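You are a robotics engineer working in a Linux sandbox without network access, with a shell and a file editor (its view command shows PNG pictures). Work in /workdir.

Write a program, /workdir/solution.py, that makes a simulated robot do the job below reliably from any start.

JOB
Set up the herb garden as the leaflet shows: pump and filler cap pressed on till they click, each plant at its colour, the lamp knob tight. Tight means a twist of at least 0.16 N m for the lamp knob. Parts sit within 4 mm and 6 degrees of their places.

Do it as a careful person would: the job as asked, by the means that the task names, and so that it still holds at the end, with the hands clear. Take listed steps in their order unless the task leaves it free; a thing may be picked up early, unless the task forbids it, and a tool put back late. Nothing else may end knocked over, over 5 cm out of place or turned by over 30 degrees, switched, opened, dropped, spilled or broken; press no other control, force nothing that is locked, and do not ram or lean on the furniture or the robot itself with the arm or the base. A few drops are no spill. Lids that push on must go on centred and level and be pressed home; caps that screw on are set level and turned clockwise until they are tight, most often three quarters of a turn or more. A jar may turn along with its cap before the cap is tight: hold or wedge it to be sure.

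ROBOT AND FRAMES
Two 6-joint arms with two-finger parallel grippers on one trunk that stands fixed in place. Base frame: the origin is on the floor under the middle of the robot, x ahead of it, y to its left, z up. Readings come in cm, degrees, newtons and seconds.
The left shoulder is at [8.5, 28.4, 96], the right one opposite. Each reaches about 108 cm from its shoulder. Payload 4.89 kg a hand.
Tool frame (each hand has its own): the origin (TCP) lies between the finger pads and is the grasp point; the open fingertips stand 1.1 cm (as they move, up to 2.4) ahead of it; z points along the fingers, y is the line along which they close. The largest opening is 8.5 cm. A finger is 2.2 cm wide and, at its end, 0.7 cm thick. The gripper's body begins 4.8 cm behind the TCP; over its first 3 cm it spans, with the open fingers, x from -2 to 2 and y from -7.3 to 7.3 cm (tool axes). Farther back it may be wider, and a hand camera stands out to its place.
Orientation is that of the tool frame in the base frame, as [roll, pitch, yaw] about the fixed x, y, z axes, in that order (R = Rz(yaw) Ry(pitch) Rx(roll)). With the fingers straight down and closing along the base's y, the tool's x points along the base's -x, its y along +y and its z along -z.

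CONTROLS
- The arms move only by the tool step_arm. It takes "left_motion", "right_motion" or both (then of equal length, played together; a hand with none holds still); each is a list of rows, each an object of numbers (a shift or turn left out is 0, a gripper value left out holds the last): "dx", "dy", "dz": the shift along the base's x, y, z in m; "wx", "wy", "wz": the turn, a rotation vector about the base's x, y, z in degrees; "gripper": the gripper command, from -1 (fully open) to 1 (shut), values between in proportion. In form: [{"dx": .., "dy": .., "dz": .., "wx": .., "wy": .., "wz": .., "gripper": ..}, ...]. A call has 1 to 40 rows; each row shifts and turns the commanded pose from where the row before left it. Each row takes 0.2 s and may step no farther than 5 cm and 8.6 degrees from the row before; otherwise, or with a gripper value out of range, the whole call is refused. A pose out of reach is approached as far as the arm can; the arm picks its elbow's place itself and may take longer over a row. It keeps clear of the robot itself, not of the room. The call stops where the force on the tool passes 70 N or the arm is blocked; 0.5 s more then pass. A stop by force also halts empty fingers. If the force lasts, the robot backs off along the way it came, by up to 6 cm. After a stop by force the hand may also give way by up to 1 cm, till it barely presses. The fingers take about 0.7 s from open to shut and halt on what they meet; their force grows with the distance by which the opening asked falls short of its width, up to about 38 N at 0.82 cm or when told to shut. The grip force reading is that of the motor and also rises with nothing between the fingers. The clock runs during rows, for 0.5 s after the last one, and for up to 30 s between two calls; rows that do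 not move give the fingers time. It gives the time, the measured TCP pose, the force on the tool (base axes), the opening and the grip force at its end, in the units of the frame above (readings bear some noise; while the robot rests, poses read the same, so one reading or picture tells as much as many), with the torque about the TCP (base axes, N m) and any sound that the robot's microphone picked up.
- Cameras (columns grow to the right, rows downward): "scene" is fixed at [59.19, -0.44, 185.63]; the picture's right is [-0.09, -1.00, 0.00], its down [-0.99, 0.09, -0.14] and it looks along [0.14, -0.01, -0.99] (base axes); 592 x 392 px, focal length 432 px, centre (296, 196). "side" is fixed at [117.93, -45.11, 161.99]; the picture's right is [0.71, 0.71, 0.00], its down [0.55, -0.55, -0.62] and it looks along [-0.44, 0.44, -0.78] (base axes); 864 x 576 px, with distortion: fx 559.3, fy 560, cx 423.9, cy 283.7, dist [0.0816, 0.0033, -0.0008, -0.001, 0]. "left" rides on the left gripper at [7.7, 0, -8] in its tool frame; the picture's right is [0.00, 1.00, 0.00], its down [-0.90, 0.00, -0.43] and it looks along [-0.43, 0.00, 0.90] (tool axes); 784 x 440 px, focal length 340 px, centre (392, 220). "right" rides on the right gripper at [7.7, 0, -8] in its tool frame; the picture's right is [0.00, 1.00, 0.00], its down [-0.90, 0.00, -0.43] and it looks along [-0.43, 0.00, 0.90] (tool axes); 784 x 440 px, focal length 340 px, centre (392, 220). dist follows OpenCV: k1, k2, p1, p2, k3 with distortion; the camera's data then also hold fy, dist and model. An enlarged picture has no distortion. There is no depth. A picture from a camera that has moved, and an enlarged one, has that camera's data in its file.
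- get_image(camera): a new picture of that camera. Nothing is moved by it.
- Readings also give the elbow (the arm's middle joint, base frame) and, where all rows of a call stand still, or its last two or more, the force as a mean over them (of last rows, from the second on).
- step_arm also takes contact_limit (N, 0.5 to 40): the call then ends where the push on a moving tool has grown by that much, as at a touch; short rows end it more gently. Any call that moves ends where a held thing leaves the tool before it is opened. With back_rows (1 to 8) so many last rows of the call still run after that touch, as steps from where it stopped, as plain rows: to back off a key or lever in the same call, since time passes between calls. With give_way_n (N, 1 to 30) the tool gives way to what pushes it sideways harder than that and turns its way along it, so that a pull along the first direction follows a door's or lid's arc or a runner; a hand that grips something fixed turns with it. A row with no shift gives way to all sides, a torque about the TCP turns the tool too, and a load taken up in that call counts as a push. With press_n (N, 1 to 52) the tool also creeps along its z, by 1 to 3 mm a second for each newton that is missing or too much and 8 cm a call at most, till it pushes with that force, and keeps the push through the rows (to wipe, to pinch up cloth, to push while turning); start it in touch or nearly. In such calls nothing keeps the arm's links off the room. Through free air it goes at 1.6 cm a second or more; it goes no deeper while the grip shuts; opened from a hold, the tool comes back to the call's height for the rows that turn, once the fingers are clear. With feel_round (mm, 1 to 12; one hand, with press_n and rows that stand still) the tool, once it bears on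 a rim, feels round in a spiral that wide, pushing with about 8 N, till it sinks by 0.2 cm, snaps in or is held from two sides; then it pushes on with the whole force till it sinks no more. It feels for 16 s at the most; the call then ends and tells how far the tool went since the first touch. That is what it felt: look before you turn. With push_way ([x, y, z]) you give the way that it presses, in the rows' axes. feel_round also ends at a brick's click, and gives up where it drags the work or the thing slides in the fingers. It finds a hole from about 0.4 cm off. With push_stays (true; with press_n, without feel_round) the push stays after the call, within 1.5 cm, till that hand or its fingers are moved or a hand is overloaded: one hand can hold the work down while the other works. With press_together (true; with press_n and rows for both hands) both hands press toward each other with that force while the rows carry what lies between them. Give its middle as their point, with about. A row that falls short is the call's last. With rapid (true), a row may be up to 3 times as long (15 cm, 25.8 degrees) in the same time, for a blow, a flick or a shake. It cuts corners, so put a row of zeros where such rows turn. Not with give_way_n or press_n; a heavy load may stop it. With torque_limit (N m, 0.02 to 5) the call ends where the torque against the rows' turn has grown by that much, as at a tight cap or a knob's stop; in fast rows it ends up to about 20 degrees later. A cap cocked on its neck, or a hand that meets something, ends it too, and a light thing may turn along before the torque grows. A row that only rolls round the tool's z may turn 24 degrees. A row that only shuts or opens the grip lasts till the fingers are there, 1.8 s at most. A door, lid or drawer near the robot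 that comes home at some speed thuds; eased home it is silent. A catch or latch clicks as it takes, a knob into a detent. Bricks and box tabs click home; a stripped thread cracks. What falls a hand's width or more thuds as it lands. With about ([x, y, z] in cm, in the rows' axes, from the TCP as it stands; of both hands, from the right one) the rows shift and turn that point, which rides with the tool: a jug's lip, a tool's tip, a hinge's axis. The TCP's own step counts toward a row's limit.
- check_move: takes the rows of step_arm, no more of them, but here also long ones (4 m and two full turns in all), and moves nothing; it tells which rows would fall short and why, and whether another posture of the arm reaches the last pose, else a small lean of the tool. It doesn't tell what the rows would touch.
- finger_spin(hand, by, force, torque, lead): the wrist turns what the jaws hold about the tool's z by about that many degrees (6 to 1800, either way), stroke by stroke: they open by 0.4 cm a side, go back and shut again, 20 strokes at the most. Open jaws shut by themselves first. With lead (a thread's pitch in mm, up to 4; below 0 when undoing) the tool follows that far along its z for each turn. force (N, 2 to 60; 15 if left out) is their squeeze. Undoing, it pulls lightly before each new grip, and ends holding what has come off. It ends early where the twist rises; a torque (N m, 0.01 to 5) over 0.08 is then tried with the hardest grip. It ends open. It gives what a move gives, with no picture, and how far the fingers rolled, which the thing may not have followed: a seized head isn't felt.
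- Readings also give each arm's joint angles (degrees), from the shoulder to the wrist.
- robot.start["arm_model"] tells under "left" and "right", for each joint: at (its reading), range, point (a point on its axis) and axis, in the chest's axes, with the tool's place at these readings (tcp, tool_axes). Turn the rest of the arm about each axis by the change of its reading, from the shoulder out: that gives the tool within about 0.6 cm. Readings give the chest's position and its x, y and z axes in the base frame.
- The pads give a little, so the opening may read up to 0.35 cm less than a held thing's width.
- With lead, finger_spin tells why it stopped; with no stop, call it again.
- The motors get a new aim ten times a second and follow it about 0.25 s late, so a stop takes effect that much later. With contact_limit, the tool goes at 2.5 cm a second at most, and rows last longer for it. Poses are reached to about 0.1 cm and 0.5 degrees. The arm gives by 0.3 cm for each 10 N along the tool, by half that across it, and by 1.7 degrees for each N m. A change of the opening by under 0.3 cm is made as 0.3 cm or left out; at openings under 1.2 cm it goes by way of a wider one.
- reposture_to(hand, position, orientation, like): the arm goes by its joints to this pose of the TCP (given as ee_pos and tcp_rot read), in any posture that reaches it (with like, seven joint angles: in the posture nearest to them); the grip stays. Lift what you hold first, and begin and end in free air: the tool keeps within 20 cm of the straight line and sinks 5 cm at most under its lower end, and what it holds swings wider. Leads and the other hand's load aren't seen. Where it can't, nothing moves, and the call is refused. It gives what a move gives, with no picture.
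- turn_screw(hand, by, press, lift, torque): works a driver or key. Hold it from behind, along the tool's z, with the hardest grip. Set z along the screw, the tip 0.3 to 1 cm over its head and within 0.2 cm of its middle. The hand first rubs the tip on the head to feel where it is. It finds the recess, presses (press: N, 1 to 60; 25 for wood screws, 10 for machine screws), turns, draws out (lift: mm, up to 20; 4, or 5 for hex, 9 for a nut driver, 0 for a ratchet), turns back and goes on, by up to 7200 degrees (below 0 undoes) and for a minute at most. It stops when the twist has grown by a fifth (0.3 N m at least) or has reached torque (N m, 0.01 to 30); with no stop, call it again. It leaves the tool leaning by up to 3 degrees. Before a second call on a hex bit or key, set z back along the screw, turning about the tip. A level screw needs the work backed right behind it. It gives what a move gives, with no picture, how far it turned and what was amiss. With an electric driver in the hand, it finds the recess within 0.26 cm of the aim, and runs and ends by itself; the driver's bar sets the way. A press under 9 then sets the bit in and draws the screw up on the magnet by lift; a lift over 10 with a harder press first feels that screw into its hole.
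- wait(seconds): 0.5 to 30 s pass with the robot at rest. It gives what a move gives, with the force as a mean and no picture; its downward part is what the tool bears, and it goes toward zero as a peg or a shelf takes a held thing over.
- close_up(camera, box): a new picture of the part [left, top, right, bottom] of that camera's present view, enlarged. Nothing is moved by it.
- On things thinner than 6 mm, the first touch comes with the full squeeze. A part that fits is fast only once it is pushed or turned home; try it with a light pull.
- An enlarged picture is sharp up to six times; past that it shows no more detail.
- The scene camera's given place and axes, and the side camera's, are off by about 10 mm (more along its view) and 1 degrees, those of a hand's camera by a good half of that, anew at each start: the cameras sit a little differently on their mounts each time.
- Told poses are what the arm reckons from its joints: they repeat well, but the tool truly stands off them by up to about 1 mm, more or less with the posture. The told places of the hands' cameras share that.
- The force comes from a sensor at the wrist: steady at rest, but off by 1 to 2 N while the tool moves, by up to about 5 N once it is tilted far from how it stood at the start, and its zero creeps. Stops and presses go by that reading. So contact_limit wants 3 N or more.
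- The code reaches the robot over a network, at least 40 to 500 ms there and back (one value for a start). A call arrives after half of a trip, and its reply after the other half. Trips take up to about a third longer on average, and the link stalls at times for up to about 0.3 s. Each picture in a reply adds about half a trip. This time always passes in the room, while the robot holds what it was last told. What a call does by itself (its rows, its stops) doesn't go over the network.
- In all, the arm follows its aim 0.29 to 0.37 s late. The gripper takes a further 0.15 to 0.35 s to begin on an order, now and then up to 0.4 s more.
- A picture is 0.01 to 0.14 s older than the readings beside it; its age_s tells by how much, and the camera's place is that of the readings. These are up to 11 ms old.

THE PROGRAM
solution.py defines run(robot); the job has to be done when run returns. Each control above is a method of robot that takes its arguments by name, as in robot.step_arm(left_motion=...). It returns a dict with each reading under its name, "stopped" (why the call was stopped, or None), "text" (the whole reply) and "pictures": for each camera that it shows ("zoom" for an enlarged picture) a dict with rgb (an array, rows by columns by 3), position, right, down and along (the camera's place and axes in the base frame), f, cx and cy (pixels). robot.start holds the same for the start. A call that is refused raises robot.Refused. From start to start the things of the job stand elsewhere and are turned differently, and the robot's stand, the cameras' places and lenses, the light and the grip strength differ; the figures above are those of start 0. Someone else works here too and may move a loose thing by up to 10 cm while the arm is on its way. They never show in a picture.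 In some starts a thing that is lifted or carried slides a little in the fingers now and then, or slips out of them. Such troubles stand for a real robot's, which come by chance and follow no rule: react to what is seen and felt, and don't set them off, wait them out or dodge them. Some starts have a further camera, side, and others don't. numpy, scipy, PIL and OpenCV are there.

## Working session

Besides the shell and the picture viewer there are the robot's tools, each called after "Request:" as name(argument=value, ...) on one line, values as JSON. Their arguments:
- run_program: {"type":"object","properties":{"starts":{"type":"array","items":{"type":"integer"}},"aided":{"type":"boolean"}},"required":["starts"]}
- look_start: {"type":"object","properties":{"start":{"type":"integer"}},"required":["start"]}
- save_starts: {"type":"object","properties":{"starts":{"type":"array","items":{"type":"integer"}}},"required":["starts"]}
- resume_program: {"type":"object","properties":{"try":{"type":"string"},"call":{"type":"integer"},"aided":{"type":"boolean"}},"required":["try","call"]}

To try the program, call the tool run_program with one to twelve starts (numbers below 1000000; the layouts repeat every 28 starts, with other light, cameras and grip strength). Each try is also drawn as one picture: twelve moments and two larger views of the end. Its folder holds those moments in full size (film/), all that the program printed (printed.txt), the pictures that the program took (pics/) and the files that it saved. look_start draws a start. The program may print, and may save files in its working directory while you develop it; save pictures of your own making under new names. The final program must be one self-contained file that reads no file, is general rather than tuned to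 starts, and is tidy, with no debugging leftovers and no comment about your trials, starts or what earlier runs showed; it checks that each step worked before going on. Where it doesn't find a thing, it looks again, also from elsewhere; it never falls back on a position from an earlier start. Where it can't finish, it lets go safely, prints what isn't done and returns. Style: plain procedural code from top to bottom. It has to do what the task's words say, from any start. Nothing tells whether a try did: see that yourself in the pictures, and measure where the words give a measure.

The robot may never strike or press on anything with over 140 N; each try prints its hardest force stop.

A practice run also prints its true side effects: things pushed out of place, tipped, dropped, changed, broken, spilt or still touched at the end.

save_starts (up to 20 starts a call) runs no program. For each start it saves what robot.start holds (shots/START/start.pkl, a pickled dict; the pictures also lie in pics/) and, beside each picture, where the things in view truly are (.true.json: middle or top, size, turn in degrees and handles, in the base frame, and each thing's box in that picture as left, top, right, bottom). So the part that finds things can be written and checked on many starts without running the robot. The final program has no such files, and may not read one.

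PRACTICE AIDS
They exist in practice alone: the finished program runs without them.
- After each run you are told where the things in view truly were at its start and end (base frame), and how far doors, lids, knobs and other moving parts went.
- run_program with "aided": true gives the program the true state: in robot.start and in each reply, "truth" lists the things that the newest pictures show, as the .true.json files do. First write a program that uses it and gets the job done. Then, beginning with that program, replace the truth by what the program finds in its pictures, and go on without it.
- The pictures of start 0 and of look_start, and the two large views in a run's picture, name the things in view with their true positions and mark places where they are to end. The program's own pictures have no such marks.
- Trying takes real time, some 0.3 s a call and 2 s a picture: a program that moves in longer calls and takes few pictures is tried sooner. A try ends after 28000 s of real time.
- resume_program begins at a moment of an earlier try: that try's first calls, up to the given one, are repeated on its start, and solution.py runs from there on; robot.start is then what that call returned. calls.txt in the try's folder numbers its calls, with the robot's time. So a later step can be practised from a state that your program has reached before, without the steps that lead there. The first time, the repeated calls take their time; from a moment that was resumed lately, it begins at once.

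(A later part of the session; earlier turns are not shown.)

```bash
cd /workdir; cat src/d_find.py src/e_handle.py
```

```text
# ---------------------------------------------------------------- finding things

ON_THE_TABLE = ["deck", "tank", "basket rack", "plant rack", "block", "lamp", "leaflet", "cap", "pump", "knob",
                "dome 1", "dome 2"]
LEAST_SCORES = {"dome": 0.7, "tank": 0.3, "leaflet": 0.55, "post": np.inf}
LEAST_SHARES = {"post": 0.55, "basil": np.inf}


def riders(name):
    """All that stands on or in this thing."""
    return [rider for other in stands_on if stands_on[other] == name for rider in [other] + riders(other)]


def carriers(name):
    """The things under this one, from the lowest up, and the thing itself."""
    return (carriers(stands_on[name]) if name in stands_on else []) + [name]


def relocate(name, pose):
    change = pose @ inverse(things[name])
    for other in [name] + riders(name):
        things[other] = change @ things[other]


def put_on(name, carrier, pose, depth):
    things[name], stands_on[name], sunk[name] = pose, carrier, depth


def floor_of(name):
    """The height of what surrounds the thing."""
    return things[name][2, 3] + sunk[name] if name in stands_on else things[name][2, 3]


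def spins(name, pose, limit=180):
    """The pose, turned to all the yaws within the limit that make a difference for this thing."""
    limit = min(limit, PERIODS.get(kind(name), 0) / 2)
    return [pose @ upright((0, 0, 0), yaw) for yaw in np.linspace(-limit, limit, 2 * int(np.ceil(limit / 5)) + 1)]


def ground_of(name):
    return None if name in stands_on or name == "deck" else "wood"


def in_sight(view, name):
    """The share of the thing that lies in the free part of the view."""
    pixels = project(view, outline(name, things[name])).astype(np.float32)
    return cv2.remap(view["free"], pixels[None], None, cv2.INTER_NEAREST).mean()


def locate(view, name, reach=3.5):
    """Look for the thing within reach of where it was. If the view shows it, note its place."""
    def away(other):
        return np.hypot(*(things[other][:3, 3] - eye(view))[:2])

    look, floor = LOOKS[kind(name)], floor_of(name)
    others = [other for other in things if other not in carriers(name) and things[other][2, 3] + 6 > floor]
    view = without(view, [other for other in others if other in riders(name) or away(other) < away(name)])
    spin = [Z] * (kind(name) in PERIODS and name != "post")
    pose, share = fit([view], look, things[name], [X, Y], spin, floor)
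    if share < LEAST_SHARES.get(kind(name), 0.8):
        poses = spins(name, things[name], 180 if reach > 5 or kind(name) == "basil" else 10)
        sought = without(view, others) if reach > 5 else view
        score, pose = search(sought, look, poses, (reach, reach), floor, ground_of(name))[0]
        if score < LEAST_SCORES.get(kind(name), 0.35):
            return False
        pose = fit([view], look, pose, [X, Y], spin, floor)[0]
    relocate(name, pose)
    return True


def look_around(hand):
    """Take a picture and bring up to date the places of the things on the table that it shows well."""
    view = picture(hand)
    for name in list(things):
        if name not in stands_on and name != "leaflet" and distance(things[name], tool(hand)) < 45:
            if in_sight(view, name) > 0.8 and not locate(view, name):
                locate(view, name, 13)
    return view


def look_at(hand, point, length, yaw=0):
    """Bring the hand's camera over the point, leaning the hand as far as the reach demands."""
    for lean in range(0, 50, 5):
        for turn in (0, 20, 40):
            pose = viewpoint(point, length, yaw + turn * SIDES[hand], lean)
            if slack(hand, pose) > 0.5 and clearance(hand, [pose], hand_balls(now[hand + "_width"]), things)[0] > 2:
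                return travel(hand, pose)
    raise Trouble(f"the {hand} camera cannot be brought over the place")


def search_table(view, name):
    """Look for a thing all over the table, in a view of the scene camera."""
    look = LOOKS["full rack" if name == "basket rack" and not riders(name) else kind(name)]
    start = upright((90, 0, TABLE_HEIGHT), yaw_of(things.get(name, np.eye(4))))
    view = without(view, [other for other in things if name not in carriers(other)])
    poses = spins(name, shifted(start, 15 * X), 20) if name == "leaflet" else spins(name, start)
    score, pose = search(view, look, poses, (35, 60), ground=ground_of(name), count=3)[0]
    if score < LEAST_SCORES.get(kind(name), 0.35):
        return False
    things.setdefault(name, pose)
    relocate(name, pose)
    return True


def find(hand, name, view):
    """Find the thing in this view, or else from farther off and from other sides, or else with the scene camera."""
    if locate(view, name) or name not in stands_on and locate(view, name, 13):
        return view
    for yaw in (0, 50, -50, None):
        if yaw is None:
            park(hand)
            search_table(picture("scene"), name)
        look_at(hand, things[name][:3, 3], 32, yaw or 0)
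        view = picture(hand)
        if locate(view, name) or locate(view, name, 15):
            return view
    raise Trouble(f"the {name} was not found")


def measure_table(view):
    corner = np.array([40, -90, TABLE_HEIGHT])
    rgb, valid = top_view(view, corner, (200, 360), 2)
    wood = cv2.morphologyEx((likeness(rgb, "wood") * valid > 0.5).astype(np.uint8), cv2.MORPH_OPEN, np.ones((5, 5)))
    _, labels, stats, _ = cv2.connectedComponentsWithStats(wood)
    top = labels == 1 + np.argmax(stats[1:, cv2.CC_STAT_AREA])
    rows, columns = top[top.any(axis=1)], top.T[top.any(axis=0)]
    table["front"] = corner[0] + np.percentile(np.argmax(columns, axis=1), 25) / 2
    table["right"] = corner[1] + np.percentile(np.argmax(rows, axis=1), 40) / 2
    table["left"] = corner[1] + (359 - np.percentile(np.argmax(rows[:, ::-1], axis=1), 25)) / 2


def calibrate(hand):
    """Find how the hand's camera sits on its mount, from views of the deck's rings from several sides."""
    for _ in range(3):
        look_at(hand, things["deck"][:3, 3], 38)
        views = [picture(hand)]
        find(hand, "deck", views[0])
        for yaw, lean, length in [(30, 20, 34), (80, 0, 32), (120, -10, 32), (0, -10, 28), (-40, 0, 30)]:
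            pose = viewpoint(things["deck"][:3, 3], length, -SIDES[hand] * yaw, lean)
            if slack(hand, pose) > 0.5 and clearance(hand, [pose], hand_balls(now[hand + "_width"]), things)[0] > 3:
                travel(hand, pose)
                views.append(picture(hand))
        pose, share = fit(views, LOOKS["deck"], things["deck"], [X, Y, Z], [Z], leeway=1.2, calibrate=True)
        if share > 0.9:
            levels[hand] = pose[2, 3] - TABLE_HEIGHT
            things["deck"] = shifted(pose, -levels[hand] * Z)
            return
        del mounts[hand]
    raise Trouble(f"the {hand} camera could not be calibrated")


def name_plants(hand):
    """Tell the plants in the rack apart by the colour of what grows on their plugs."""
    amounts = np.zeros((len(RACK_HOLES), 2))
    for yaw in (-25, 25):
        look_at(hand, things["plant rack"][:3, 3] + 6 * Z, 28, yaw)
        view = picture(hand)
        find(hand, "plant rack", view)
        for hole, (x, y) in enumerate(RACK_HOLES):
            crown = np.zeros_like(view["free"])
            fill(crown, project(view, carry(things["plant rack"], disc(1.5, 7.5, 9.5, x=x, y=y))))
            amounts[hole] += [likeness(view["rgb"], colour)[crown > 0].mean() for colour in ("purple", "green")]
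    amounts = np.sqrt(amounts / amounts.max(axis=0))
    costs = np.c_[-amounts, np.zeros(len(amounts))].repeat(2, axis=1)
    for hole, index in zip(*linear_sum_assignment(costs)):
        name = f"{('basil', 'rosemary', 'seed plug')[index // 2]} {index % 2 + 1}"
        pose = things["plant rack"] @ frame((*RACK_HOLES[hole], HOLDER_FLOOR))
        put_on(name, "plant rack", pose, PLANT_RACK_TOP - HOLDER_FLOOR)
    for name in riders("plant rack"):
        locate(view, name, 1)


def survey():
    """Find all the parts, first roughly with the scene camera, then with the hands' cameras."""
    for hand in SIDES:
        move(hand, [shifted(tool(hand), max(104 - tool(hand)[2, 3], 0) * Z)])
        park(hand)
    view = picture("scene")
    measure_table(view)
    for name in ON_THE_TABLE:
        if not search_table(view, name):
            raise Trouble(f"the {name} was not found")
    for number, (x, y) in enumerate(RACK_HOLES, 1):
        pose = things["basket rack"] @ frame((x, y, BASKET_RACK_TOP - FLANGE))
        put_on(f"basket {number}", "basket rack", pose, FLANGE)
    put_on("post", "block", things["block"] @ frame(HOLDER_FLOOR * Z), BLOCK_TOP - HOLDER_FLOOR)
    rough = dict(things)
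    for hand in SIDES:
        calibrate(hand)
        for name in ["basket rack"] if hand == "left" else ["lamp", "cap", "tank"]:
            look_at(hand, things[name][:3, 3], 38)
            look_around(hand)
        if hand == "left":
            name_plants(hand)
            park(hand)
    drift = np.median([things[name][:3, 3] - rough[name][:3, 3] for name in ON_THE_TABLE if name != "leaflet"], axis=0)
    things["leaflet"] = shifted(things["leaflet"], drift)
    table.update(front=table["front"] + drift[0], left=table["left"] + drift[1], right=table["right"] + drift[1])


# ---------------------------------------------------------------- handling parts

# How a part is gripped: where along its x; the yaws of the hand with the part's width there; the height of the
# fingertips on it; how far behind the tips the pads bear; the spare opening; and the hand's leans that will do.
GRIPS = {
    "pump": (0, {0: 3.6}, 1.3, 1.0, 1.4, (0, 5, 10, 15, 20, 25, 30)),
    "deck": (0, {-45: 2.9, -15: 2.9, 15: 2.9, 45: 2.9}, 0.8, 0.6, 1.6, (0, 4, 8, 12, 16, 20)),
    "cap": (0, {0: 3.65}, 0.2, 0.55, 1.4, (0, 5, 10, 15, 20, 25)),
    "basket": (0, {0: 3.6}, FLANGE + 0.15, 0.35, 1.0, (0, 5, 10)),
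    "basil": (0, dict.fromkeys(range(-60, 61, 15), 2.2), 4.55, 0.6, 2.4, (30, 24, 18)),
    "rosemary": (0, {0: 2.2}, 4.55, 0.6, 2.0, (0, 6, 12, 18, 24, 30)),
    "seed plug": (0, {0: 2.2}, 4.55, 0.6, 2.0, (0, 6, 12, 18, 24, 30)),
    "dome": (0, {0: 4.3}, 1.7, 1.0, 1.2, (0, 6, 12, 18, 24, 30)),
    "post": (0, {0: 2.0, 90: 1.4}, 13.0, 1.1, 2.4, (25, 30, 35, 40, 45, 50, 55, 60)),
    "lamp": (-3.2, {0: 2.6}, 0.25, 0.6, 2.0, (0, 5, 10, 15)),
    "knob": (0, {0: 2.75}, 0.3, 0.55, 1.4, (0, 6, 12, 18, 24, 30)),
}


def alike(pose, period):
    return [pose @ upright((0, 0, 0), yaw) for yaw in range(0, 360, period)]


def fitting(name, goal):
    """The poses in which the part sits in its place as well as in this one."""
    return alike(goal, PERIODS[name] if name in KEYED else 15)


def best_of(hand, poses, balls, names, floor, rise):
    """The cost and the index of the best of these tool poses. The hand also needs room up to the rise above it."""
    costs = np.full(len(poses), np.inf)
    for index, pose in enumerate(poses):
        ways = [pose, shifted(pose, rise / 2 * Z), shifted(pose, rise * Z), backed(pose, 2), backed(pose, 5)]
        spare = min(slack(hand, ways[0]), slack(hand, ways[2]))
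        gap = clearance(hand, ways, balls, names, floor).min() if spare > 0.2 else -1
        if gap > 0.05:
            costs[index] = 1.5 / min(gap, 2.0) + 0.5 / min(spare, 2.0) + abs(heading(pose)) / 150
    return costs.min(), int(np.argmin(costs))


def choose_grip(hand, name, goal, depth):
    """The best grip for taking the part and for bringing it to the goal: its tool pose, width and opening."""
    x, widths, height, bearing, spare, leans = GRIPS[kind(name)]
    others = [other for other in things if other != name and other not in riders(name)]
    choices = []
    for lean in leans:
        for yaw, width in widths.items():
            up = height + bearing * np.cos(np.radians(lean)) + 1.1 * abs(np.sin(np.radians(lean)))
            grip = backed(pointing((x, 0, up), yaw, lean), fingertip(width) - bearing)
            balls = hand_balls(width + spare)
            picks = [pose @ grip for pose in alike(things[name], PERIODS.get(kind(name), 15))]
            places = [pose @ grip for pose in fitting(name, goal)]
            cost, index = best_of(hand, picks, balls, others, floor_of(name), sunk.get(name, 0) + 1.5)
            if cost < np.inf:
                cost += best_of(hand, places, balls, others, goal[2, 3] + depth, depth + 2)[0]
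                cost += abs(lean - leans[0]) / 15 + abs(yaw) / 30
                choices.append((cost, picks[index], width, width + spare))
    if not choices or min(choice[0] for choice in choices) == np.inf:
        raise Trouble(f"there is no room or reach to grip the {name}")
    return min(choices, key=lambda choice: choice[0])[1:]


def see(hand, name):
    """Take a picture and measure the thing and what it stands on. Gives how far it is from where it was thought."""
    before = things[name]
    view = look_around(hand)
    for other in carriers(name):
        view = find(hand, other, view)
    return distance(before, things[name])


def take_hold(hand, name, goal, depth):
    """Look at the part from just above, go down to it and shut the fingers on it."""
    for _ in range(4):
        pose, width, opening = choose_grip(hand, name, goal, depth)
        if abs(now[hand + "_width"] - opening) > 0.3:
            set_opening(hand, opening)
        travel(hand, backed(pose, 8))
        if see(hand, name) < 1.5 and distance(tool(hand), pose) < 10:
            break
    pose, width, opening = choose_grip(hand, name, goal, depth)
    travel(hand, backed(pose, 5), rest=0)
    if move(hand, [pose], stride=0.3, rest=2, contact_limit=7)["stopped"]:
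        raise Trouble(f"the fingers met something on their way down to the {name}")
    set_opening(hand, width - 0.45 if kind(name) == "dome" else 0)
    if abs(now[hand + "_width"] - width) > 0.35:
        raise Trouble(f"the fingers did not close on the {name}")
    if name in KEYED:
        return inverse(tool(hand)) @ things[name]
    grip = inverse(tool(hand)) @ upright(things[name][:3, 3], heading(tool(hand)))
    return shifted(grip, -grip[1, 3] * Y)


def pick_up(hand, name, goal, depth):
    grip = take_hold(hand, name, goal, depth)
    held[hand] = {"name": name, "grip": grip, "width": now[hand + "_width"],
                  "origin": (stands_on.pop(name, None), things.pop(name), sunk.get(name, 0))}
    move(hand, [shifted(tool(hand), (sunk.pop(name, 0) + 1.2) * Z)], stride=0.8)


def part_pose(hand):
    return tool(hand) @ held[hand]["grip"]


def measure_grip(hand, view):
    """See how the part sits in the fingers, in which it may have slid or turned."""
    name = held[hand]["name"]
    squeezed = held[hand]["width"] / 4.34 if kind(name) == "dome" else 1
    look = [(points * (1, squeezed, 1), colour, use) for points, colour, use in LOOKS[kind(name)]]
    spin = [Z] * (name in KEYED)
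    pose, share = fit([view], look, part_pose(hand), [X, Y], spin, leeway=0.4)
    if share < 0.75 or distance(pose, part_pose(hand)) > 0.2:
        slid, more = fit([view], look, pose, [X, Y, Z], [X, Y] + spin, leeway=0.4, pivot=carry(tool(hand), 1.5 * Z))
        if more > share + 0.1:
            pose, share = slid, more
    if share > 0.5:
        held[hand]["grip"] = inverse(tool(hand)) @ pose


def tool_for(hand, goal, depth):
    """The best tool pose that has the held part at the goal."""
    name = held[hand]["name"]
    poses = [pose @ inverse(held[hand]["grip"]) for pose in fitting(name, goal)]
    cost, index = best_of(hand, [shifted(pose, 0.5 * Z) for pose in poses], hand_balls(now[hand + "_width"] + 1),
                          things, goal[2, 3] + depth, depth + 0.5)
    if cost == np.inf:
        raise Trouble(f"there is no room or reach to set the {name} in its place")
    return poses[index]


def hover(hand, carrier, place, depth, height):
    """Hold the part this high over its place and measure both. Gives the tool pose that has the part in its place."""
    for _ in range(3):
        before = things[carrier]
        travel(hand, raised(hand, shifted(tool_for(hand, before @ place, depth), height * Z), 0))
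        view = picture(hand)
        measure_grip(hand, view)
        name, root = held[hand]["name"], carriers(carrier)[0]
        if name == "knob":
            find(hand, "lamp", view)
        elif name not in ("deck", "lamp"):
            find(hand, root, view)
        if distance(before, things[carrier]) < 1:
            break
    return tool_for(hand, things[carrier] @ place, depth)


def lower(hand, goal, height, force=4):
    """Come down on the goal from this height till the part touches. Gives how much too high it then stands."""
    move(hand, [shifted(goal, height * Z)], stride=1.5, rest=2)
    move(hand, [shifted(goal, -0.35 * Z)], stride=0.12, contact_limit=force)
    return tool(hand)[2, 3] - goal[2, 3]


def press(hand, force, rows=10, **options):
    return play(hand, [{}] * rows, press_n=force, push_way=[0, 0, -1], **options)


def let_go(hand):
    """Ease off, open the fingers and draw the hand back."""
    name = held.pop(hand)["name"]
    set_opening(hand, now[hand + "_width"] + GRIPS[kind(name)][4])
    move(hand, [backed(tool(hand), 3), backed(tool(hand), 8)], stride=1.5, rest=2)


def recover(hand):
    """Find the part that has left the fingers."""
    part = held.pop(hand)
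    name, (carrier, pose, depth) = part["name"], part["origin"]
    things[name] = pose
    if carrier:
        put_on(name, carrier, pose, depth)
    set_opening(hand, part["width"] + GRIPS[kind(name)][4])
    move(hand, [backed(tool(hand), 6)], stride=1.5)


def install(hand, name, carrier, place, depth, height, seat):
    """Bring a part to its place on the carrier, seat it, and see that it sits there."""
    for _ in range(4):
        try:
            if hand not in held:
                pick_up(hand, name, things[carrier] @ place, depth)
            goal = hover(hand, carrier, place, depth, height)
            seat(hand, goal, depth)
            put_on(name, carrier, things[carrier] @ place, depth)
            let_go(hand)
            view = picture(hand)
            locate(view, carriers(carrier)[0])
            locate(view, name)
            now["off"] = (inverse(things[carrier] @ place) @ things[name])[:3, 3]
            return
        except Slipped as trouble:
            print(f"{name}: {trouble}")
            recover(hand)
        except Trouble as trouble:
            print(f"{name}: {trouble}")
            if hand not in held:
                set_opening(hand, max(GRIPS[kind(name)][1].values()) + GRIPS[kind(name)][4])
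            move(hand, [shifted(tool(hand), 3 * Z)], stride=1.0)
    raise Trouble(f"the {name} could not be put in its place")
```

```bash
cd /workdir; cat src/f_steps.py; cat build.py dev.py; cat e6.py; cat lg.sh
```

```text
# ---------------------------------------------------------------- the steps

def click_on(hand, goal, depth):
    lower(hand, goal, 2.0, 6)
    if "snap" not in str(press(hand, 32).get("heard")):
        press(hand, 36, feel_round=4)
    move(hand, [shifted(tool(hand), 0.8 * Z)], stride=0.3)


def set_in(hand, goal, depth):
    lower(hand, goal, depth + 0.6)


def fit_pump():
    install("right", "pump", "tank", frame(SEAT_TOP * Z), 0, 9.5, click_on)
    park("right")


def fit_deck():
    look_at("left", things["tank"][:3, 3] + TANK_TOP * Z, 28)
    find("left", "tank", picture("left"))
    place = frame(LEDGE * Z)
    pick_up("left", "deck", things["tank"] @ place, 0)
    set_in("left", hover("left", "tank", place, 0, 2.8), 1.0)
    things["deck"] = part_pose("left")
    let_go("left")
    pose, share = fit([picture("left")], LOOKS["deck"], things["deck"], [X, Y, Z], [X, Y, Z])
    if share < 0.8 or tilt_of(pose) > 0.7 or abs(pose[2, 3] - TABLE_HEIGHT - LEDGE) > 0.2:
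        raise Trouble("the deck does not lie flat in the tank")
    things["deck"] = upright((*pose[:2, 3], TABLE_HEIGHT + LEDGE), yaw_of(pose))
    put_on("tank", "deck", things["deck"] @ inverse(place), 0)
    del things["pump"], stands_on["pump"]


def over_the_stud(tank):
    """The tool pose in which a hand holds the knob over the post of a tank that stands there."""
    return pointing(carry(tank, (SOCKET_X, 0, SOCKET_FLOOR + STUD_TOP + 4)), 0, 0)


def free_spot():
    """The best free place to which the tank can slide, so that a hand reaches straight down onto its post."""
    start, balls = things["tank"], part_balls("tank", np.eye(4))
    others = [name for name in things if name not in ("deck", "tank")]
    spots = [upright((x, y, TABLE_HEIGHT), yaw) for x in np.arange(table["front"] + 8, start[0, 3], 1.0)
             for y in start[1, 3] + np.arange(-8, 8.1, 1.0) for yaw in (-8, 0, 8)]
    spots = [spot for spot in spots if max(slack(hand, over_the_stud(spot)) for hand in SIDES) > 1]
    costs = [3 * (slack("right", over_the_stud(spot)) < 1) + 4 / np.clip(gap, 0.1, 3) + distance(start, spot) / 10
             + abs(yaw_of(spot)) / 20 for spot, gap in zip(spots, clearance(None, spots, balls, others))]
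    need = min(0.5, clearance(None, [start], balls, others)[0] - 0.1)
    for index in np.argsort(costs)[:200]:
        for corner in (start, shifted(start, -5 * X), shifted(spots[index], 8 * X)):
            if clearance(None, between(start, [corner, spots[index]], 1, 2), balls, others).min() > need:
                return corner, spots[index]
    raise Trouble("there is no room to bring the tank within reach")


def pull_tank():
    """Slide the tank nearer by the deck's neck: the knob can only be turned from straight above."""
    way = [pose @ frame(LEDGE * Z) for pose in free_spot()]
    grip = take_hold("left", "deck", way[-1], 0)
    held["left"] = {"name": "deck", "grip": grip, "width": now["left_width"]}
    move("left", [pose @ inverse(grip) for pose in way], stride=0.5, swing=1.5, contact_limit=15)
    relocate("deck", upright((*part_pose("left")[:2, 3], TABLE_HEIGHT + LEDGE), yaw_of(part_pose("left"))))
    let_go("left")
    see("left", "deck")
    park("left")


def fit_cap():
    install("right", "cap", "deck", frame(CAP_FOOT * Z), 0, 3.5, click_on)
    park("right")


def fit_baskets():
    for number, ((x, y), _) in enumerate(RINGS, 1):
        install("left", f"basket {number}", "deck", frame((x, y, DECK_TOP - FLANGE)), FLANGE, FLANGE + 2, set_in)


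def fit_plants():
    for plant, colour in (("basil", "purple"), ("rosemary", "green"), ("seed plug", "orange")):
        baskets = [f"basket {number}" for number, ring in enumerate(RINGS, 1) if ring[1] == colour]
        for number, basket in enumerate(baskets, 1):
            depth = BASKET_TOP - PLUG_FOOT
            install("left", f"{plant} {number}", basket, frame(PLUG_FOOT * Z), depth, depth + 1.5, set_in)
    park("left")


def fit_domes():
    for number, ((x, y), _) in enumerate([ring for ring in RINGS if ring[1] == "orange"], 1):
        install("right", f"dome {number}", "deck", frame((x, y, DECK_TOP)), 0, 4, lambda hand, goal, depth: lower(hand, goal, 2.6))


def feel_in(hand, goal, depth):
    if lower(hand, goal, depth + 0.5) > 0.5:
        press(hand, 12, feel_round=4)


def fit_post():
    yaw = (yaw_of(things["block"]) + 45) % 90 - 45
    look_at("right", things["block"][:3, 3] + 8 * Z, 30, yaw)
    view = find("right", "block", picture("right"))
    poses = [things["block"] @ upright(HOLDER_FLOOR * Z, yaw) for yaw in (0, 90)]
    things["post"] = max(poses, key=lambda pose: fit([view], LOOKS["post"], pose, [X, Y], floor=floor_of("post"), leeway=0.3)[1])
    depth = TANK_TOP - SOCKET_FLOOR
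    install("right", "post", "tank", frame((SOCKET_X, 0, SOCKET_FLOOR)), depth, depth + 2.5, feel_in)


def fit_lamp():
    seat = things["post"] @ frame(SHOULDER * Z)
    pose, _, opening = choose_grip("right", "lamp", seat, 0)
    set_opening("right", opening)
    travel("right", shifted(seat @ inverse(things["lamp"]) @ pose, Z))
    view = find("right", "deck", picture("right"))
    things["post"] = fit([view], LOOKS["post"], things["post"], [X, Y], floor=seat[2, 3] - 3)[0]
    install("right", "lamp", "post", frame(SHOULDER * Z), 0, 4.0, lambda hand, goal, _: feel_in(hand, goal, STUD_TOP - SHOULDER))


def screw_on(hand, goal, depth):
    lower(hand, goal, 2.0)
    checkpoint("knob on stud")
    picture(hand)
    for _ in range(3):
        reply = command("finger_spin", hand=hand, by=720, force=20, torque=0.25, lead=1)
        picture(hand)
        if reply["stopped"]:
            break


def fit_knob():
    install("right", "knob", "lamp", frame(HUB_TOP * Z), 0, 5.0, screw_on)


STEPS = [("finding the parts", survey), ("the pump", fit_pump), ("the deck", fit_deck), ("pull", pull_tank),
         ("the cap", fit_cap), ("the baskets", fit_baskets), ("the plants", fit_plants), ("the domes", fit_domes),
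         ("the post", fit_post), ("the lamp", fit_lamp), ("the knob", fit_knob)]


def run(robot):
    now.update(robot.start, robot=robot)
    for _, step in STEPS:
        step()
"""build.py [dev [last=N] [from=RUN:LABEL] [exp=file]]"""
import sys,glob,pickle,zlib,base64
src=''.join(open(f).read() for f in sorted(glob.glob('src/*.py')))
if len(sys.argv)>1:
    o=dict(a.split('=') for a in sys.argv[2:]); res=''
    if 'from' in o:
        run,label=o['from'].split(':'); d=glob.glob(f'runs/{int(run):03d}_*')[0]; s=pickle.load(open(d+'/saved.pkl','rb'))
        label=int(label) if label.isdigit() else label
        n,state=s[label]; res=base64.b64encode(zlib.compress(pickle.dumps((int(o.get('step',label)) if 'step' in o else label,n,state,s['model'])))).decode(); print('resume',d,'call',n)
    src+=f"\nRESUME={res!r}\nLAST={o.get('last')}\nSKIP=[{o.get('skip','')}]\n"+open('dev.py').read()+(open(o['exp']).read() if 'exp' in o else '')
open('solution.py','w').write(src); compile(src,'s','exec')


# ================================================================ DEV HOOKS
import pickle, time, traceback, base64, zlib
_log = open('log.txt', 'w'); _t0 = time.time(); _n = [0]; _pics = []; _drawn = {}
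STATE = ('things', 'stands_on', 'sunk', 'held', 'gains', 'mounts', 'levels', 'table')
def log(*a):
    _print('[%d %.0f]' % (_n[0], time.time() - _t0), *a, file=_log); _log.flush()
def r_(v, k=2): return ' '.join(('%.' + str(k) + 'f') % x for x in np.ravel(v))
def P_(p): return '(%s y%.1f t%.1f)' % (r_(p[:3, 3]), yaw_of(p), tilt_of(p))
class Counted:
    def __init__(s, robot): s.r = robot; s.start = robot.start; s.Refused = robot.Refused
    def __getattr__(s, name):
        def call(**kw):
            try: r = getattr(s.r, name)(**kw)
            except s.r.Refused as e:
                log('REFUSED', name, e); raise
            _n[0] += 1
            if name not in ('get_image', 'close_up'):
                h = kw.get('hand') or ('left' if 'left_motion' in kw else 'right')
                opts = {k: v for k, v in kw.items() if not k.endswith('motion') and k != 'push_way'}
                T = frame(r[h + '_ee_pos']); T[:3, :3] = Rotation.from_euler('xyz', r[h + '_tcp_rot'], degrees=True).as_matrix()
                extra = [l for l in r['text'].split('\n') if l and not l.startswith(('left_', 'right_', 'chest', 't:')) and 'joints allow' not in l]
                log('  .', name if name != 'step_arm' else len(kw.get(h + '_motion')), h[0], r_(T[:3, 3]), 'y%.1f l%.1f' % (heading(T), 180 - tilt_of(T)), 'F', r_(r[h + '_wrist_force'], 1), 'M', r_(r[h + '_wrist_torque']), 'w', r[h + '_width'], opts or '', ' / '.join(extra))
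            return r
        return call
def _wrap(name, after):
    f = globals()[name]
    def g(*a, **k):
        r = f(*a, **k); after(r, *a, **k); return r
    globals()[name] = g
def _key(look): return next((k for k, v in LOOKS.items() if v is look), '?')
def _after_view(v, camera, shown):
    v['id'] = _n[0]
    _pics.append(dict(id=_n[0], camera=camera, jpg=cv2.imencode('.png', np.asarray(shown['rgb']))[1], shown={k: x for k, x in shown.items() if k != 'rgb'},
                      now={k: x for k, x in now.items() if k.startswith(('left_', 'right_'))}, state=pickle.dumps({k: globals()[k] for k in STATE}), drawn=_drawn.setdefault(_n[0], [])))
def _after_fit(r, views, look, pose, *a, **k):
    log('    fit', _key(look), _score.pop() if _score else '', P_(r[0]), 'q%.2f' % r[1], 'd', r_(r[0][:3, 3] - pose[:3, 3]))
    _drawn[views[0]['id']].append((_key(look), r[0], k.get('floor', a[2] if len(a) > 2 else 0)))
_depth = [0]; _score = []; _search = search
def search(view, look, poses, reach, *a, **k):
    _depth[0] += 1; r = _search(view, look, poses, reach, *a, **k); _depth[0] -= 1
    if not _depth[0]:
        _score[:] = ['s%.2f' % r[0][0]]
        if reach[0] > 5 or r[0][0] < LEAST_SCORES.get(_key(look), 0.35): log('    SEARCH', _key(look), 'reach', reach[0], _score.pop(), P_(r[0][1]))
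    return r
_wrap('make_view', _after_view); _wrap('fit', _after_fit)
_wrap('lower', lambda r, *a, **k: log('  lower: high by %.2f' % r))
_wrap('install', lambda r, h, name, *a, **k: (log('INSTALLED', name, r_(now['off'])), checkpoint(name)))
_wrap('measure_grip', lambda r, h, v: log('  grip', r_(held[h]['grip'][:3, 3]), 'part', P_(part_pose(h))))
_wrap('choose_grip', lambda r, h, name, *a, **k: log('  choose', name, r_(r[0][:3, 3]), 'y%.0f l%.0f' % (heading(r[0]), 180 - tilt_of(r[0])), 'slack %.1f' % slack(h, r[0])))
_print = print
def print(*a): log('PRINT', *a); _print(*a)
_saved = {}
def checkpoint(label):
    _saved[label] = (_n[0], pickle.dumps({k: globals()[k] for k in STATE}))
    log('=====', label, 'call', _n[0], 't', now.get('t'))
def _step(index, step):
    def g():
        checkpoint(index); step()
    return g
_run = run
def run(robot):
    first = 0
    if RESUME:
        first, _n[0], state, model = pickle.loads(zlib.decompress(base64.b64decode(RESUME)))
        for k, v in pickle.loads(state).items(): globals()[k].update(v)
        robot.start.setdefault('arm_model', model)
    _saved['model'] = robot.start['arm_model']
    try:
        if 'experiment' in globals():
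            now.update(robot.start, robot=Counted(robot)); experiment()
        else:
            STEPS[:] = [(w, _step(i, s)) for i, (w, s) in enumerate(STEPS)]
            STEPS[:] = [s for i, s in enumerate(STEPS) if i not in SKIP and (first if isinstance(first, int) else 0) <= i < (LAST or 99)]
            _run(Counted(robot))
    except Exception:
        log(traceback.format_exc()); _print(traceback.format_exc()[-200:])
    checkpoint('end')
    pickle.dump(_saved, open('saved.pkl', 'wb')); pickle.dump(_pics, open('views.pkl', 'wb'))
def experiment():
    h='right'
    for k in range(5):
        v=picture(h); held.clear()
        knob,q=fit([v],LOOKS['knob'],upright((81.5,-1.55,97.8)),[X,Y,Z],leeway=.5)
        r=command("finger_spin", hand=h, by=360, force=20, torque=0.25, lead=1)
        log({k:x for k,x in r.items() if not k.startswith(('left','right','chest','text','pictures'))})
        if r['stopped'] or r['fingers rolled']<350: break
    v=picture(h);fit([v],LOOKS['knob'],knob,[X,Y,Z],leeway=.5)
    r=command("finger_spin", hand=h, by=60, force=20, torque=0.25, lead=1)
#!/bin/bash
# lg.sh RUN from to : log lines between call numbers
awk -v a=$2 -v b=$3 '{ if (match($0,/^\[[0-9]+/)) n=substr($0,2,RLENGTH-1)+0; if (n>=a && n<=b) print }' runs/$(printf %03d $1)_*/log.txt | sed -e 's/^\[\([0-9]*\) [0-9]*\] */\1 /' -e 's/ 74.00 / /' -e 's/ y0.0 t0.0)/)/' -e 's/ t0.0)/)/' -e 's/stopped in row/STOP/' -e 's/ hand): the force on the tool changed by/)/' | cut -c1-${4:-150}
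```

```bash
cd /workdir; ./lg.sh 19 326 350 330; tail -22 runs/019*/calls.txt | cut -c1-200
```

```text
326 . 1 r 78.77 -1.43 98.43 y0.2 l0.9 F 0.9 0.4 -0.4 M -0.06 0.11 -0.03 w 4.64  
327 . 9 r 78.82 -1.33 106.38 y0.2 l0.9 F 0.3 0.0 -0.7 M 0.00 0.04 -0.04 w 4.64  
328 fit deck  (73.19 -1.60 81.40 y-0.1) q0.88 d -0.01 -0.01 0.00
328 fit lamp  (81.44 -1.57 95.67 y-0.1) q0.31 d -0.38 0.01 0.00
328 fit lamp s0.71 (81.44 -1.57 95.67 y-0.1) q0.31 d -0.05 0.01 0.00
328 INSTALLED lamp -0.38 0.01 0.00
328 ===== lamp call 328 t 821.5
328 ===== 10 call 328 t 821.5
328 choose knob 86.46 -36.85 76.68 y-0 l0 slack 5.7
329 . 1 r 78.82 -1.34 106.40 y0.2 l0.7 F 0.4 -0.2 -0.7 M 0.03 0.05 -0.03 w 4.12  
330 . 14 r 86.40 -36.86 84.79 y0.2 l0.4 F 0.4 0.3 -0.6 M -0.04 0.04 -0.02 w 4.12  
331 fit knob  (86.54 -36.78) q0.94 d 0.08 0.07 0.00
331 fit knob  (86.54 -36.78) q0.94 d -0.00 0.00 0.00
331 choose knob 86.54 -36.78 76.68 y-0 l0 slack 5.7
332 . 3 r 86.56 -36.81 81.67 y-0.3 l0.1 F 1.0 -0.1 -0.4 M 0.02 0.13 -0.03 w 4.12  
333 . 19 r 86.53 -36.74 76.71 y0.2 l0.1 F 1.1 0.3 -0.4 M -0.03 0.13 -0.02 w 4.12 {'contact_limit': 7} 
334 . 1 r 86.53 -36.74 76.72 y0.2 l0.1 F 0.9 0.0 -0.2 M 0.01 0.11 -0.02 w 2.69  
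335 . 2 r 86.54 -36.74 77.88 y0.2 l0.1 F 1.3 0.1 -1.6 M -0.01 0.17 -0.04 w 2.69  
336 . 17 r 80.40 -1.94 105.22 y-0.4 l0.3 F 0.1 -0.4 -0.6 M 0.07 -0.02 -0.02 w 2.69  
337 fit ?  (80.46 -2.02 102.50 y-0.4 t0.4) q1.00 d 0.06 -0.07 0.00
337 grip -0.07 -0.07 2.71 part (80.46 -2.02 102.50 y-0.4 t0.4)
337 fit lamp  (81.40 -1.54 95.67 y-0.0) q0.28 d -0.04 0.03 0.00
337 fit lamp s0.75 (81.40 -1.54 95.67 y-0.0) q0.28 d -0.04 0.03 0.00
338 . 5 r 81.38 -1.43 102.22 y0.2 l0.2 F 0.6 -0.2 -0.2 M 0.03 0.06 -0.03 w 2.69  
339 . 20 r 81.43 -1.45 101.14 y0.2 l0.2 F 2.0 0.2 -1.3 M -0.01 0.11 -0.03 w 2.69 {'contact_limit': 4} STOP 12 (right) as much as was asked; the commanded pose now lies on the row's line, as far along as the tool got
339 lower: high by 0.95
339 ===== knob on stud call 339 t 846.5
341 . finger_spin r 81.65 -1.43 100.98 y0.3 l1.0 F 0.8 0.1 -0.9 M -0.01 0.08 -0.02 w 4.12 {'hand': 'right', 'by': 720, 'force': 20, 'torque': 0.25, 'lead': 1} fingers rolled: 720.0 / strokes: 6
343 . finger_spin r 81.72 -1.51 100.87 y0.6 l1.1 F 1.0 -0.3 -0.7 M 0.03 0.12 -0.02 w 4.16 {'hand': 'right', 'by': 720, 'force': 20, 'torque': 0.25, 'lead': 1} fingers rolled: 720.0 / strokes: 6
345 . finger_spin r 81.89 -1.63 100.73 y0.8 l1.0 F 0.4 -0.1 -0.5 M 0.02 0.04 -0.02 w 4.2 {'hand': 'right', 'by': 720, 'force': 20, 'torque': 0.25, 'lead': 1} fingers rolled: 720.0 / strokes: 6
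347 . 1 r 81.89 -1.63 100.73 y0.8 l1.0 F 0.4 -0.1 -0.2 M 0.02 0.04 -0.02 w 5.56  
348 . 8 r 81.77 -1.84 105.52 y0.8 l1.1 F 0.8 -0.2 -1.1 M 0.03 0.10 -0.02 w 5.56  right hand out of reach, approached as far as the arm can: row 4 (row 4: joint 3 at its end (1 is at the shoulder); short by 0.7 cm and 0.0 degrees)
349 fit deck  (73.22 -1.58 81.40 y-0.1) q0.94 d 0.04 0.02 0.00
349 fit knob  (81.56 -1.58 97.47 y-0.1) q0.95 d 0.13 -0.05 0.00
349 INSTALLED knob 0.13 -0.05 -0.00
349 ===== knob call 349 t 1010.2
349 ===== end call 349 t 1010.2
328 821.6 s get_image
329 823.7 s step_arm
330 827.3 s step_arm
331 827.5 s get_image
332 829.5 s step_arm
333 834.0 s step_arm
334 835.6 s step_arm
335 836.7 s step_arm
336 841.0 s step_arm
337 841.1 s get_image
338 843.4 s step_arm
339 846.5 s step_arm
340 846.6 s get_image
341 898.9 s finger_spin
342 899.0 s get_image
343 952.9 s finger_spin
344 953.0 s get_image
345 1007.0 s finger_spin
346 1007.2 s get_image
347 1008.6 s step_arm
348 1010.2 s step_arm
349 1010.3 s get_image
```

```bash
cd /workdir; python3 build.py dev from=19:end exp=e6.py
```

```text
resume runs/019_start1 call 349
```

Request:
resume_program(try="019_start1", call=346, aided=true)

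```text
start 1: the program ran to its end; ended at 1035 s after 4 calls; force stops 0; side effects: none; picture: runs/020_start1/film.png
truly, at the start (base frame, cm): garden tank middle [90.7, 2.9, 78.1], turned -79.0 degrees; planting deck middle [68.5, 8.5, 75.1], turned -90.0 degrees; grow basket middle [73.8, 45.3, 76.9], turned -105.0 degrees; purple basil seedling middle [95.9, 38.6, 78.8], turned -93.0 degrees; grow basket middle [72.1, 39.3, 76.9], turned -105.0 degrees; purple basil seedling middle [89.0, 26.6, 78.8], turned -43.0 degrees; grow basket middle [70.5, 33.4, 76.9], turned -105.0 degrees; rosemary seedling middle [95.2, 26.2, 79.9], turned 7.0 degrees; grow basket middle [79.7, 43.7, 76.9], turned -105.0 degrees; rosemary seedling middle [89.3, 32.7, 79.9], turned 57.0 degrees; grow basket middle [78.1, 37.7, 76.9], turned -105.0 degrees; seed plug middle [89.7, 38.9, 77.2], turned 107.0 degrees; grow basket middle [76.5, 31.7, 76.9], turned -105.0 degrees; seed plug middle [95.5, 32.4, 77.2], turned 157.0 degrees; clear dome middle [93.9, -18.1, 75.8], turned -93.0 degrees; clear dome middle [91.0, -25.9, 75.8], turned -119.0 degrees
truly, at the end (base frame, cm): garden tank middle [74.9, -1.4, 78.1], turned -90.0 degrees; planting deck middle [73.3, -1.5, 82.5], turned -90.0 degrees; grow basket middle [69.7, 4.3, 80.5], turned -106.0 degrees; purple basil seedling middle [76.8, 4.3, 82.8], turned 4.0 degrees; grow basket middle [69.7, -7.3, 80.5], turned -136.0 degrees; purple basil seedling middle [69.7, -7.3, 82.8], turned -30.0 degrees; grow basket middle [73.3, -13.0, 80.5], turned -75.0 degrees; rosemary seedling middle [76.9, -7.2, 83.9], turned 14.0 degrees; grow basket middle [73.2, 10.0, 80.5], turned -46.0 degrees;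 rosemary seedling middle [69.6, 4.4, 83.9], turned 60.0 degrees; grow basket middle [76.9, 4.3, 80.5], turned -134.0 degrees; seed plug middle [73.4, -13.0, 81.2], turned 108.0 degrees; grow basket middle [76.9, -7.2, 80.5], turned -135.0 degrees; seed plug middle [73.3, 10.0, 81.2], turned 160.0 degrees; clear dome middle [73.3, 10.0, 83.8], turned -90.0 degrees; clear dome middle [73.4, -12.9, 83.8], turned -174.0 degrees
```

```bash
cd /workdir; cat runs/020*/log.txt | cut -c1-700; cat runs/020*/printed.txt | tail -5
```

```text
[350 185]     fit knob  (81.55 -1.52 97.53 y0.0 t0.0) q0.99 d 0.05 0.03 -0.27
[351 202]   . finger_spin r 81.92 -1.76 100.88 y3.1 l1.7 F 0.5 -0.3 -0.3 M 0.04 0.05 -0.02 w 4.24 {'hand': 'right', 'by': 360, 'force': 20, 'torque': 0.25, 'lead': 1} fingers rolled: 46.0 / strokes: 2 / stopped: the twist at the wrist rose to the torque asked for
[351 202] {'stopped': 'the twist at the wrist rose to the torque asked for', 't': 1021.9, 'fingers rolled': 46.0, 'strokes': 2, 'truth': [{'name': 'garden tank', 'centre': [74.9, -1.4, 78.1], 'size': [30.0, 17.4, 8.3], 'yaw': -90.0, 'tilt': 0, 'foot_top_z': [74.0, 82.3]}, {'name': 'planting deck', 'centre': [73.3, -1.5, 82.5], 'size': [29.0, 13.0, 2.2], 'yaw': -90.0, 'tilt': 0, 'foot_top_z': [81.4, 83.6]}, {'name': 'grow basket', 'centre': [69.7, 4.3, 80.5], 'size': [3.6, 3.4, 4.8], 'yaw': -106.0, 'tilt': 0, 'foot_top_z': [78.1, 82.9]}, {'name': 'purple basil seedling', 'centre': [76.8, 4.3, 82.8], 'size': [3.9, 3.3, 8.8], 'yaw': 4.0, 'tilt': 0, 'foot_top_z': [78.4, 87.2]}, {'name': 'grow ba
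[352 202]     fit knob  (81.55 -1.79 97.55 y0.0 t0.0) q0.97 d -0.00 -0.27 0.02
[353 216]   . finger_spin r 81.92 -1.78 100.90 y-3.7 l1.7 F 1.0 0.2 -0.4 M 0.00 0.11 -0.02 w 4.12 {'hand': 'right', 'by': 60, 'force': 20, 'torque': 0.25, 'lead': 1} fingers rolled: 1.0 / strokes: 2 / stopped: the twist at the wrist rose to the torque asked for
[353 216] ===== end call 353 t 1035.1
```

```bash
cd /workdir; for r in 15 17; do grep -h -B3 "INSTALLED" runs/0$r*/log.txt | grep -v '^--' | grep -v " \. " | grep -v "fit deck\|fit tank" | cut -c1-120 | sed -e 's/^\[\([0-9]*\) [0-9]*\] */\1 /'; grep -h "high by" runs/0$r*/log.txt | awk '{printf "%s ", $NF}'; echo; done; cat plan1.py
```

```text
58 fit pump s0.80 (89.00 2.36 74.80 y11.1 t0.0) q0.72 d 0.09 0.02 0.00
58 INSTALLED pump -0.03 0.02 0.00
100 fit cap s0.96 (73.13 -1.61 82.40 y-0.4 t0.0) q0.98 d 0.05 0.00 0.00
100 INSTALLED cap 0.05 0.00 0.00
114 fit basket s0.81 (73.02 -13.00 78.00 y-0.4 t0.0) q0.94 d -0.01 0.01 0.00
114 INSTALLED basket 1 -0.01 0.01 0.00
128 fit basket s0.79 (76.71 -7.32 78.00 y-0.4 t0.0) q0.96 d 0.05 0.01 0.00
128 INSTALLED basket 2 0.05 0.01 0.00
141 fit basket s0.82 (69.51 -7.30 78.00 y-0.3 t0.0) q0.98 d -0.06 -0.02 0.00
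141 INSTALLED basket 3 0.06 -0.02 0.00
154 fit basket s0.84 (76.75 4.31 78.00 y-0.4 t0.0) q0.96 d -0.04 0.01 0.00
154 INSTALLED basket 4 0.09 0.01 0.00
167 fit basket s0.80 (69.54 4.29 78.00 y-0.4 t0.0) q0.96 d 0.04 -0.01 0.00
167 INSTALLED basket 5 0.04 -0.01 0.00
180 fit basket s0.81 (73.11 9.99 78.00 y-0.4 t0.0) q0.96 d -0.00 0.01 0.00
180 INSTALLED basket 6 -0.00 0.01 0.00
0.14 0.01 0.21 0.04 0.02 0.02 0.04 0.08 0.03 
194 fit basil s0.77 (69.24 -7.33 78.40 y-31.2 t0.0) q0.61 d -0.18 -0.02 0.00
194 INSTALLED basil 1 -0.30 -0.02 0.00
208 fit basil s0.75 (76.50 4.24 78.40 y4.9 t0.0) q0.45 d -0.20 -0.04 0.00
208 INSTALLED basil 2 -0.33 -0.04 0.00
223 fit rosemary s0.86 (76.38 -7.36 78.40 y-0.3 t0.0) q0.52 d -0.24 -0.04 0.00
223 INSTALLED rosemary 1 -0.36 -0.05 0.00
237 fit rosemary s0.86 (69.50 4.31 78.40 y-0.3 t0.0) q0.77 d 0.06 -0.01 0.00
237 INSTALLED rosemary 2 -0.06 -0.01 0.00
251 fit seed plug s0.69 (73.15 -13.06 78.40 y-0.3 t0.0) q0.50 d 0.06 0.06 0.00
251 INSTALLED seed plug 1 0.06 -0.06 0.00
265 fit seed plug s0.69 (73.15 9.98 78.40 y-0.3 t0.0) q0.66 d 0.03 -0.04 0.00
265 INSTALLED seed plug 2 0.03 -0.04 0.00
280 SEARCH dome reach 3.5 s0.63 (77.31 -13.50 82.00 y-0.3 t0.0)
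280 INSTALLED dome 1 0.00 -0.00 0.00
293 SEARCH dome reach 3.5 s0.60 (75.94 11.02 82.00 y-0.3 t0.0)
293 INSTALLED dome 2 -0.00 0.00 0.00
312 fit post  (81.65 -1.62 78.30 y-0.3 t0.0) q0.86 d -0.18 0.02 0.00
312 INSTALLED post -0.18 0.02 0.00
0.27 0.20 -0.03 -0.02 -0.00 -0.04 0.52 0.76 4.09 
exec(open('show.py').read().split("if __name__")[0])
import types,time
L=pickle.load(open('layouts.pkl','rb'))
def tryg(hand,name,goal,depth):
    try:
        p,w,o=choose_grip(hand,name,goal,depth); return '%s y%.0f l%.0f'%(name[:4],heading(p),180-tilt_of(p))
    except Trouble: return name[:4].upper()+'!!'
for n in [int(a) for a in sys.argv[1:]] or range(14):
    st=pickle.load(open(f'shots/{n}/start.pkl','rb'))
    for d in (things,stands_on,sunk,gains,table): d.clear()
    now.update(st,robot=types.SimpleNamespace(start=st)); things.update(L[n][0]); table.update(L[n][1])
    true=[t for t in json.load(open(f'shots/{n}/pics/000_scene.true.json'))['things'] if 'tank' in t['name']][0] if (json:=__import__('json')) else 0
    tk=upright((*true['centre'][:2],74),true['yaw']+90)@frame((-1.7,0,0)); off=tk[:3,3]-things['tank'][:3,3]
    for k in things: things[k]=shifted(things[k],off)
    table.update(front=table['front']+off[0],left=table['left']+off[1],right=table['right']+off[1])
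    things.setdefault('lamp',upright((76,-28,74))); things.setdefault('knob',upright((87,-36,74))); things.setdefault('cap',upright((84,-26,74)))
    put_on("post", "block", things["block"] @ frame(HOLDER_FLOOR * Z), BLOCK_TOP - HOLDER_FLOOR)
    for i,(x,y) in enumerate(RACK_HOLES,1):
        put_on(f"basket {i}","basket rack",things["basket rack"]@frame((x,y,BASKET_RACK_TOP-FLANGE)),FLANGE)
        put_on(f"{('basil','rosemary','seed plug')[(i+n)%3]} {(i-1)//3+1}","plant rack",things["plant rack"]@frame((x,y,HOLDER_FLOOR)),PLANT_RACK_TOP-HOLDER_FLOOR)
    o=[]
    def inst(hand,name,carrier,place,depth,show=True):
        r=tryg(hand,name,things[carrier]@place,depth)
        if show or '!' in r: o.append(r)
        put_on(name,carrier,things[carrier]@place,depth)
    inst('right','pump','tank',frame(SEAT_TOP*Z),0); del things['pump'],stands_on['pump']
    o.append(tryg('left','deck',things['tank']@frame(LEDGE*Z),0)); things['deck']=things['tank']@frame(LEDGE*Z); put_on('tank','deck',things['tank'],0)
    try: spot=free_spot()[1]
    except Trouble: print(n,'NO SPOT'); continue
    o.append('spot(%.0f,%.0f,%.0f)'%(*spot[:2,3],yaw_of(spot))); o.append(tryg('left','deck',spot@frame(LEDGE*Z),0)); relocate('deck',spot@frame(LEDGE*Z))
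    inst('right','cap','deck',frame(CAP_FOOT*Z),0)
    for i,((x,y),_) in enumerate(RINGS,1): inst('left',f'basket {i}','deck',frame((x,y,DECK_TOP-FLANGE)),FLANGE,False)
    for plant,colour in (("basil","purple"),("rosemary","green"),("seed plug","orange")):
        for k,b in enumerate([f"basket {i}" for i,r in enumerate(RINGS,1) if r[1]==colour],1): inst('left',f'{plant} {k}',b,frame(PLUG_FOOT*Z),BASKET_TOP-PLUG_FOOT,False)
    for k,((x,y),_) in enumerate([r for r in RINGS if r[1]=='orange'],1): inst('right',f'dome {k}','deck',frame((x,y,DECK_TOP)),0)
    o.append('blk(%.0f,%.0f,%.0f)'%(*things['block'][:2,3],yaw_of(things['block'])))
    for yw in (0,90):
        things['post']=things['block']@upright(HOLDER_FLOOR*Z,yw); o.append(tryg('right','post',things['tank']@frame((SOCKET_X,0,SOCKET_FLOOR)),TANK_TOP-SOCKET_FLOOR))
    put_on('post','tank',things['tank']@frame((SOCKET_X,0,SOCKET_FLOOR)),TANK_TOP-SOCKET_FLOOR)
    inst('right','lamp','post',frame(SHOULDER*Z),0); inst('right','knob','lamp',frame(HUB_TOP*Z),0)
    o.append('%.1f %.1f'%tuple(slack(h,over_the_stud(things['tank'])) for h in SIDES))
    print(n,' | '.join(o),flush=True)
```

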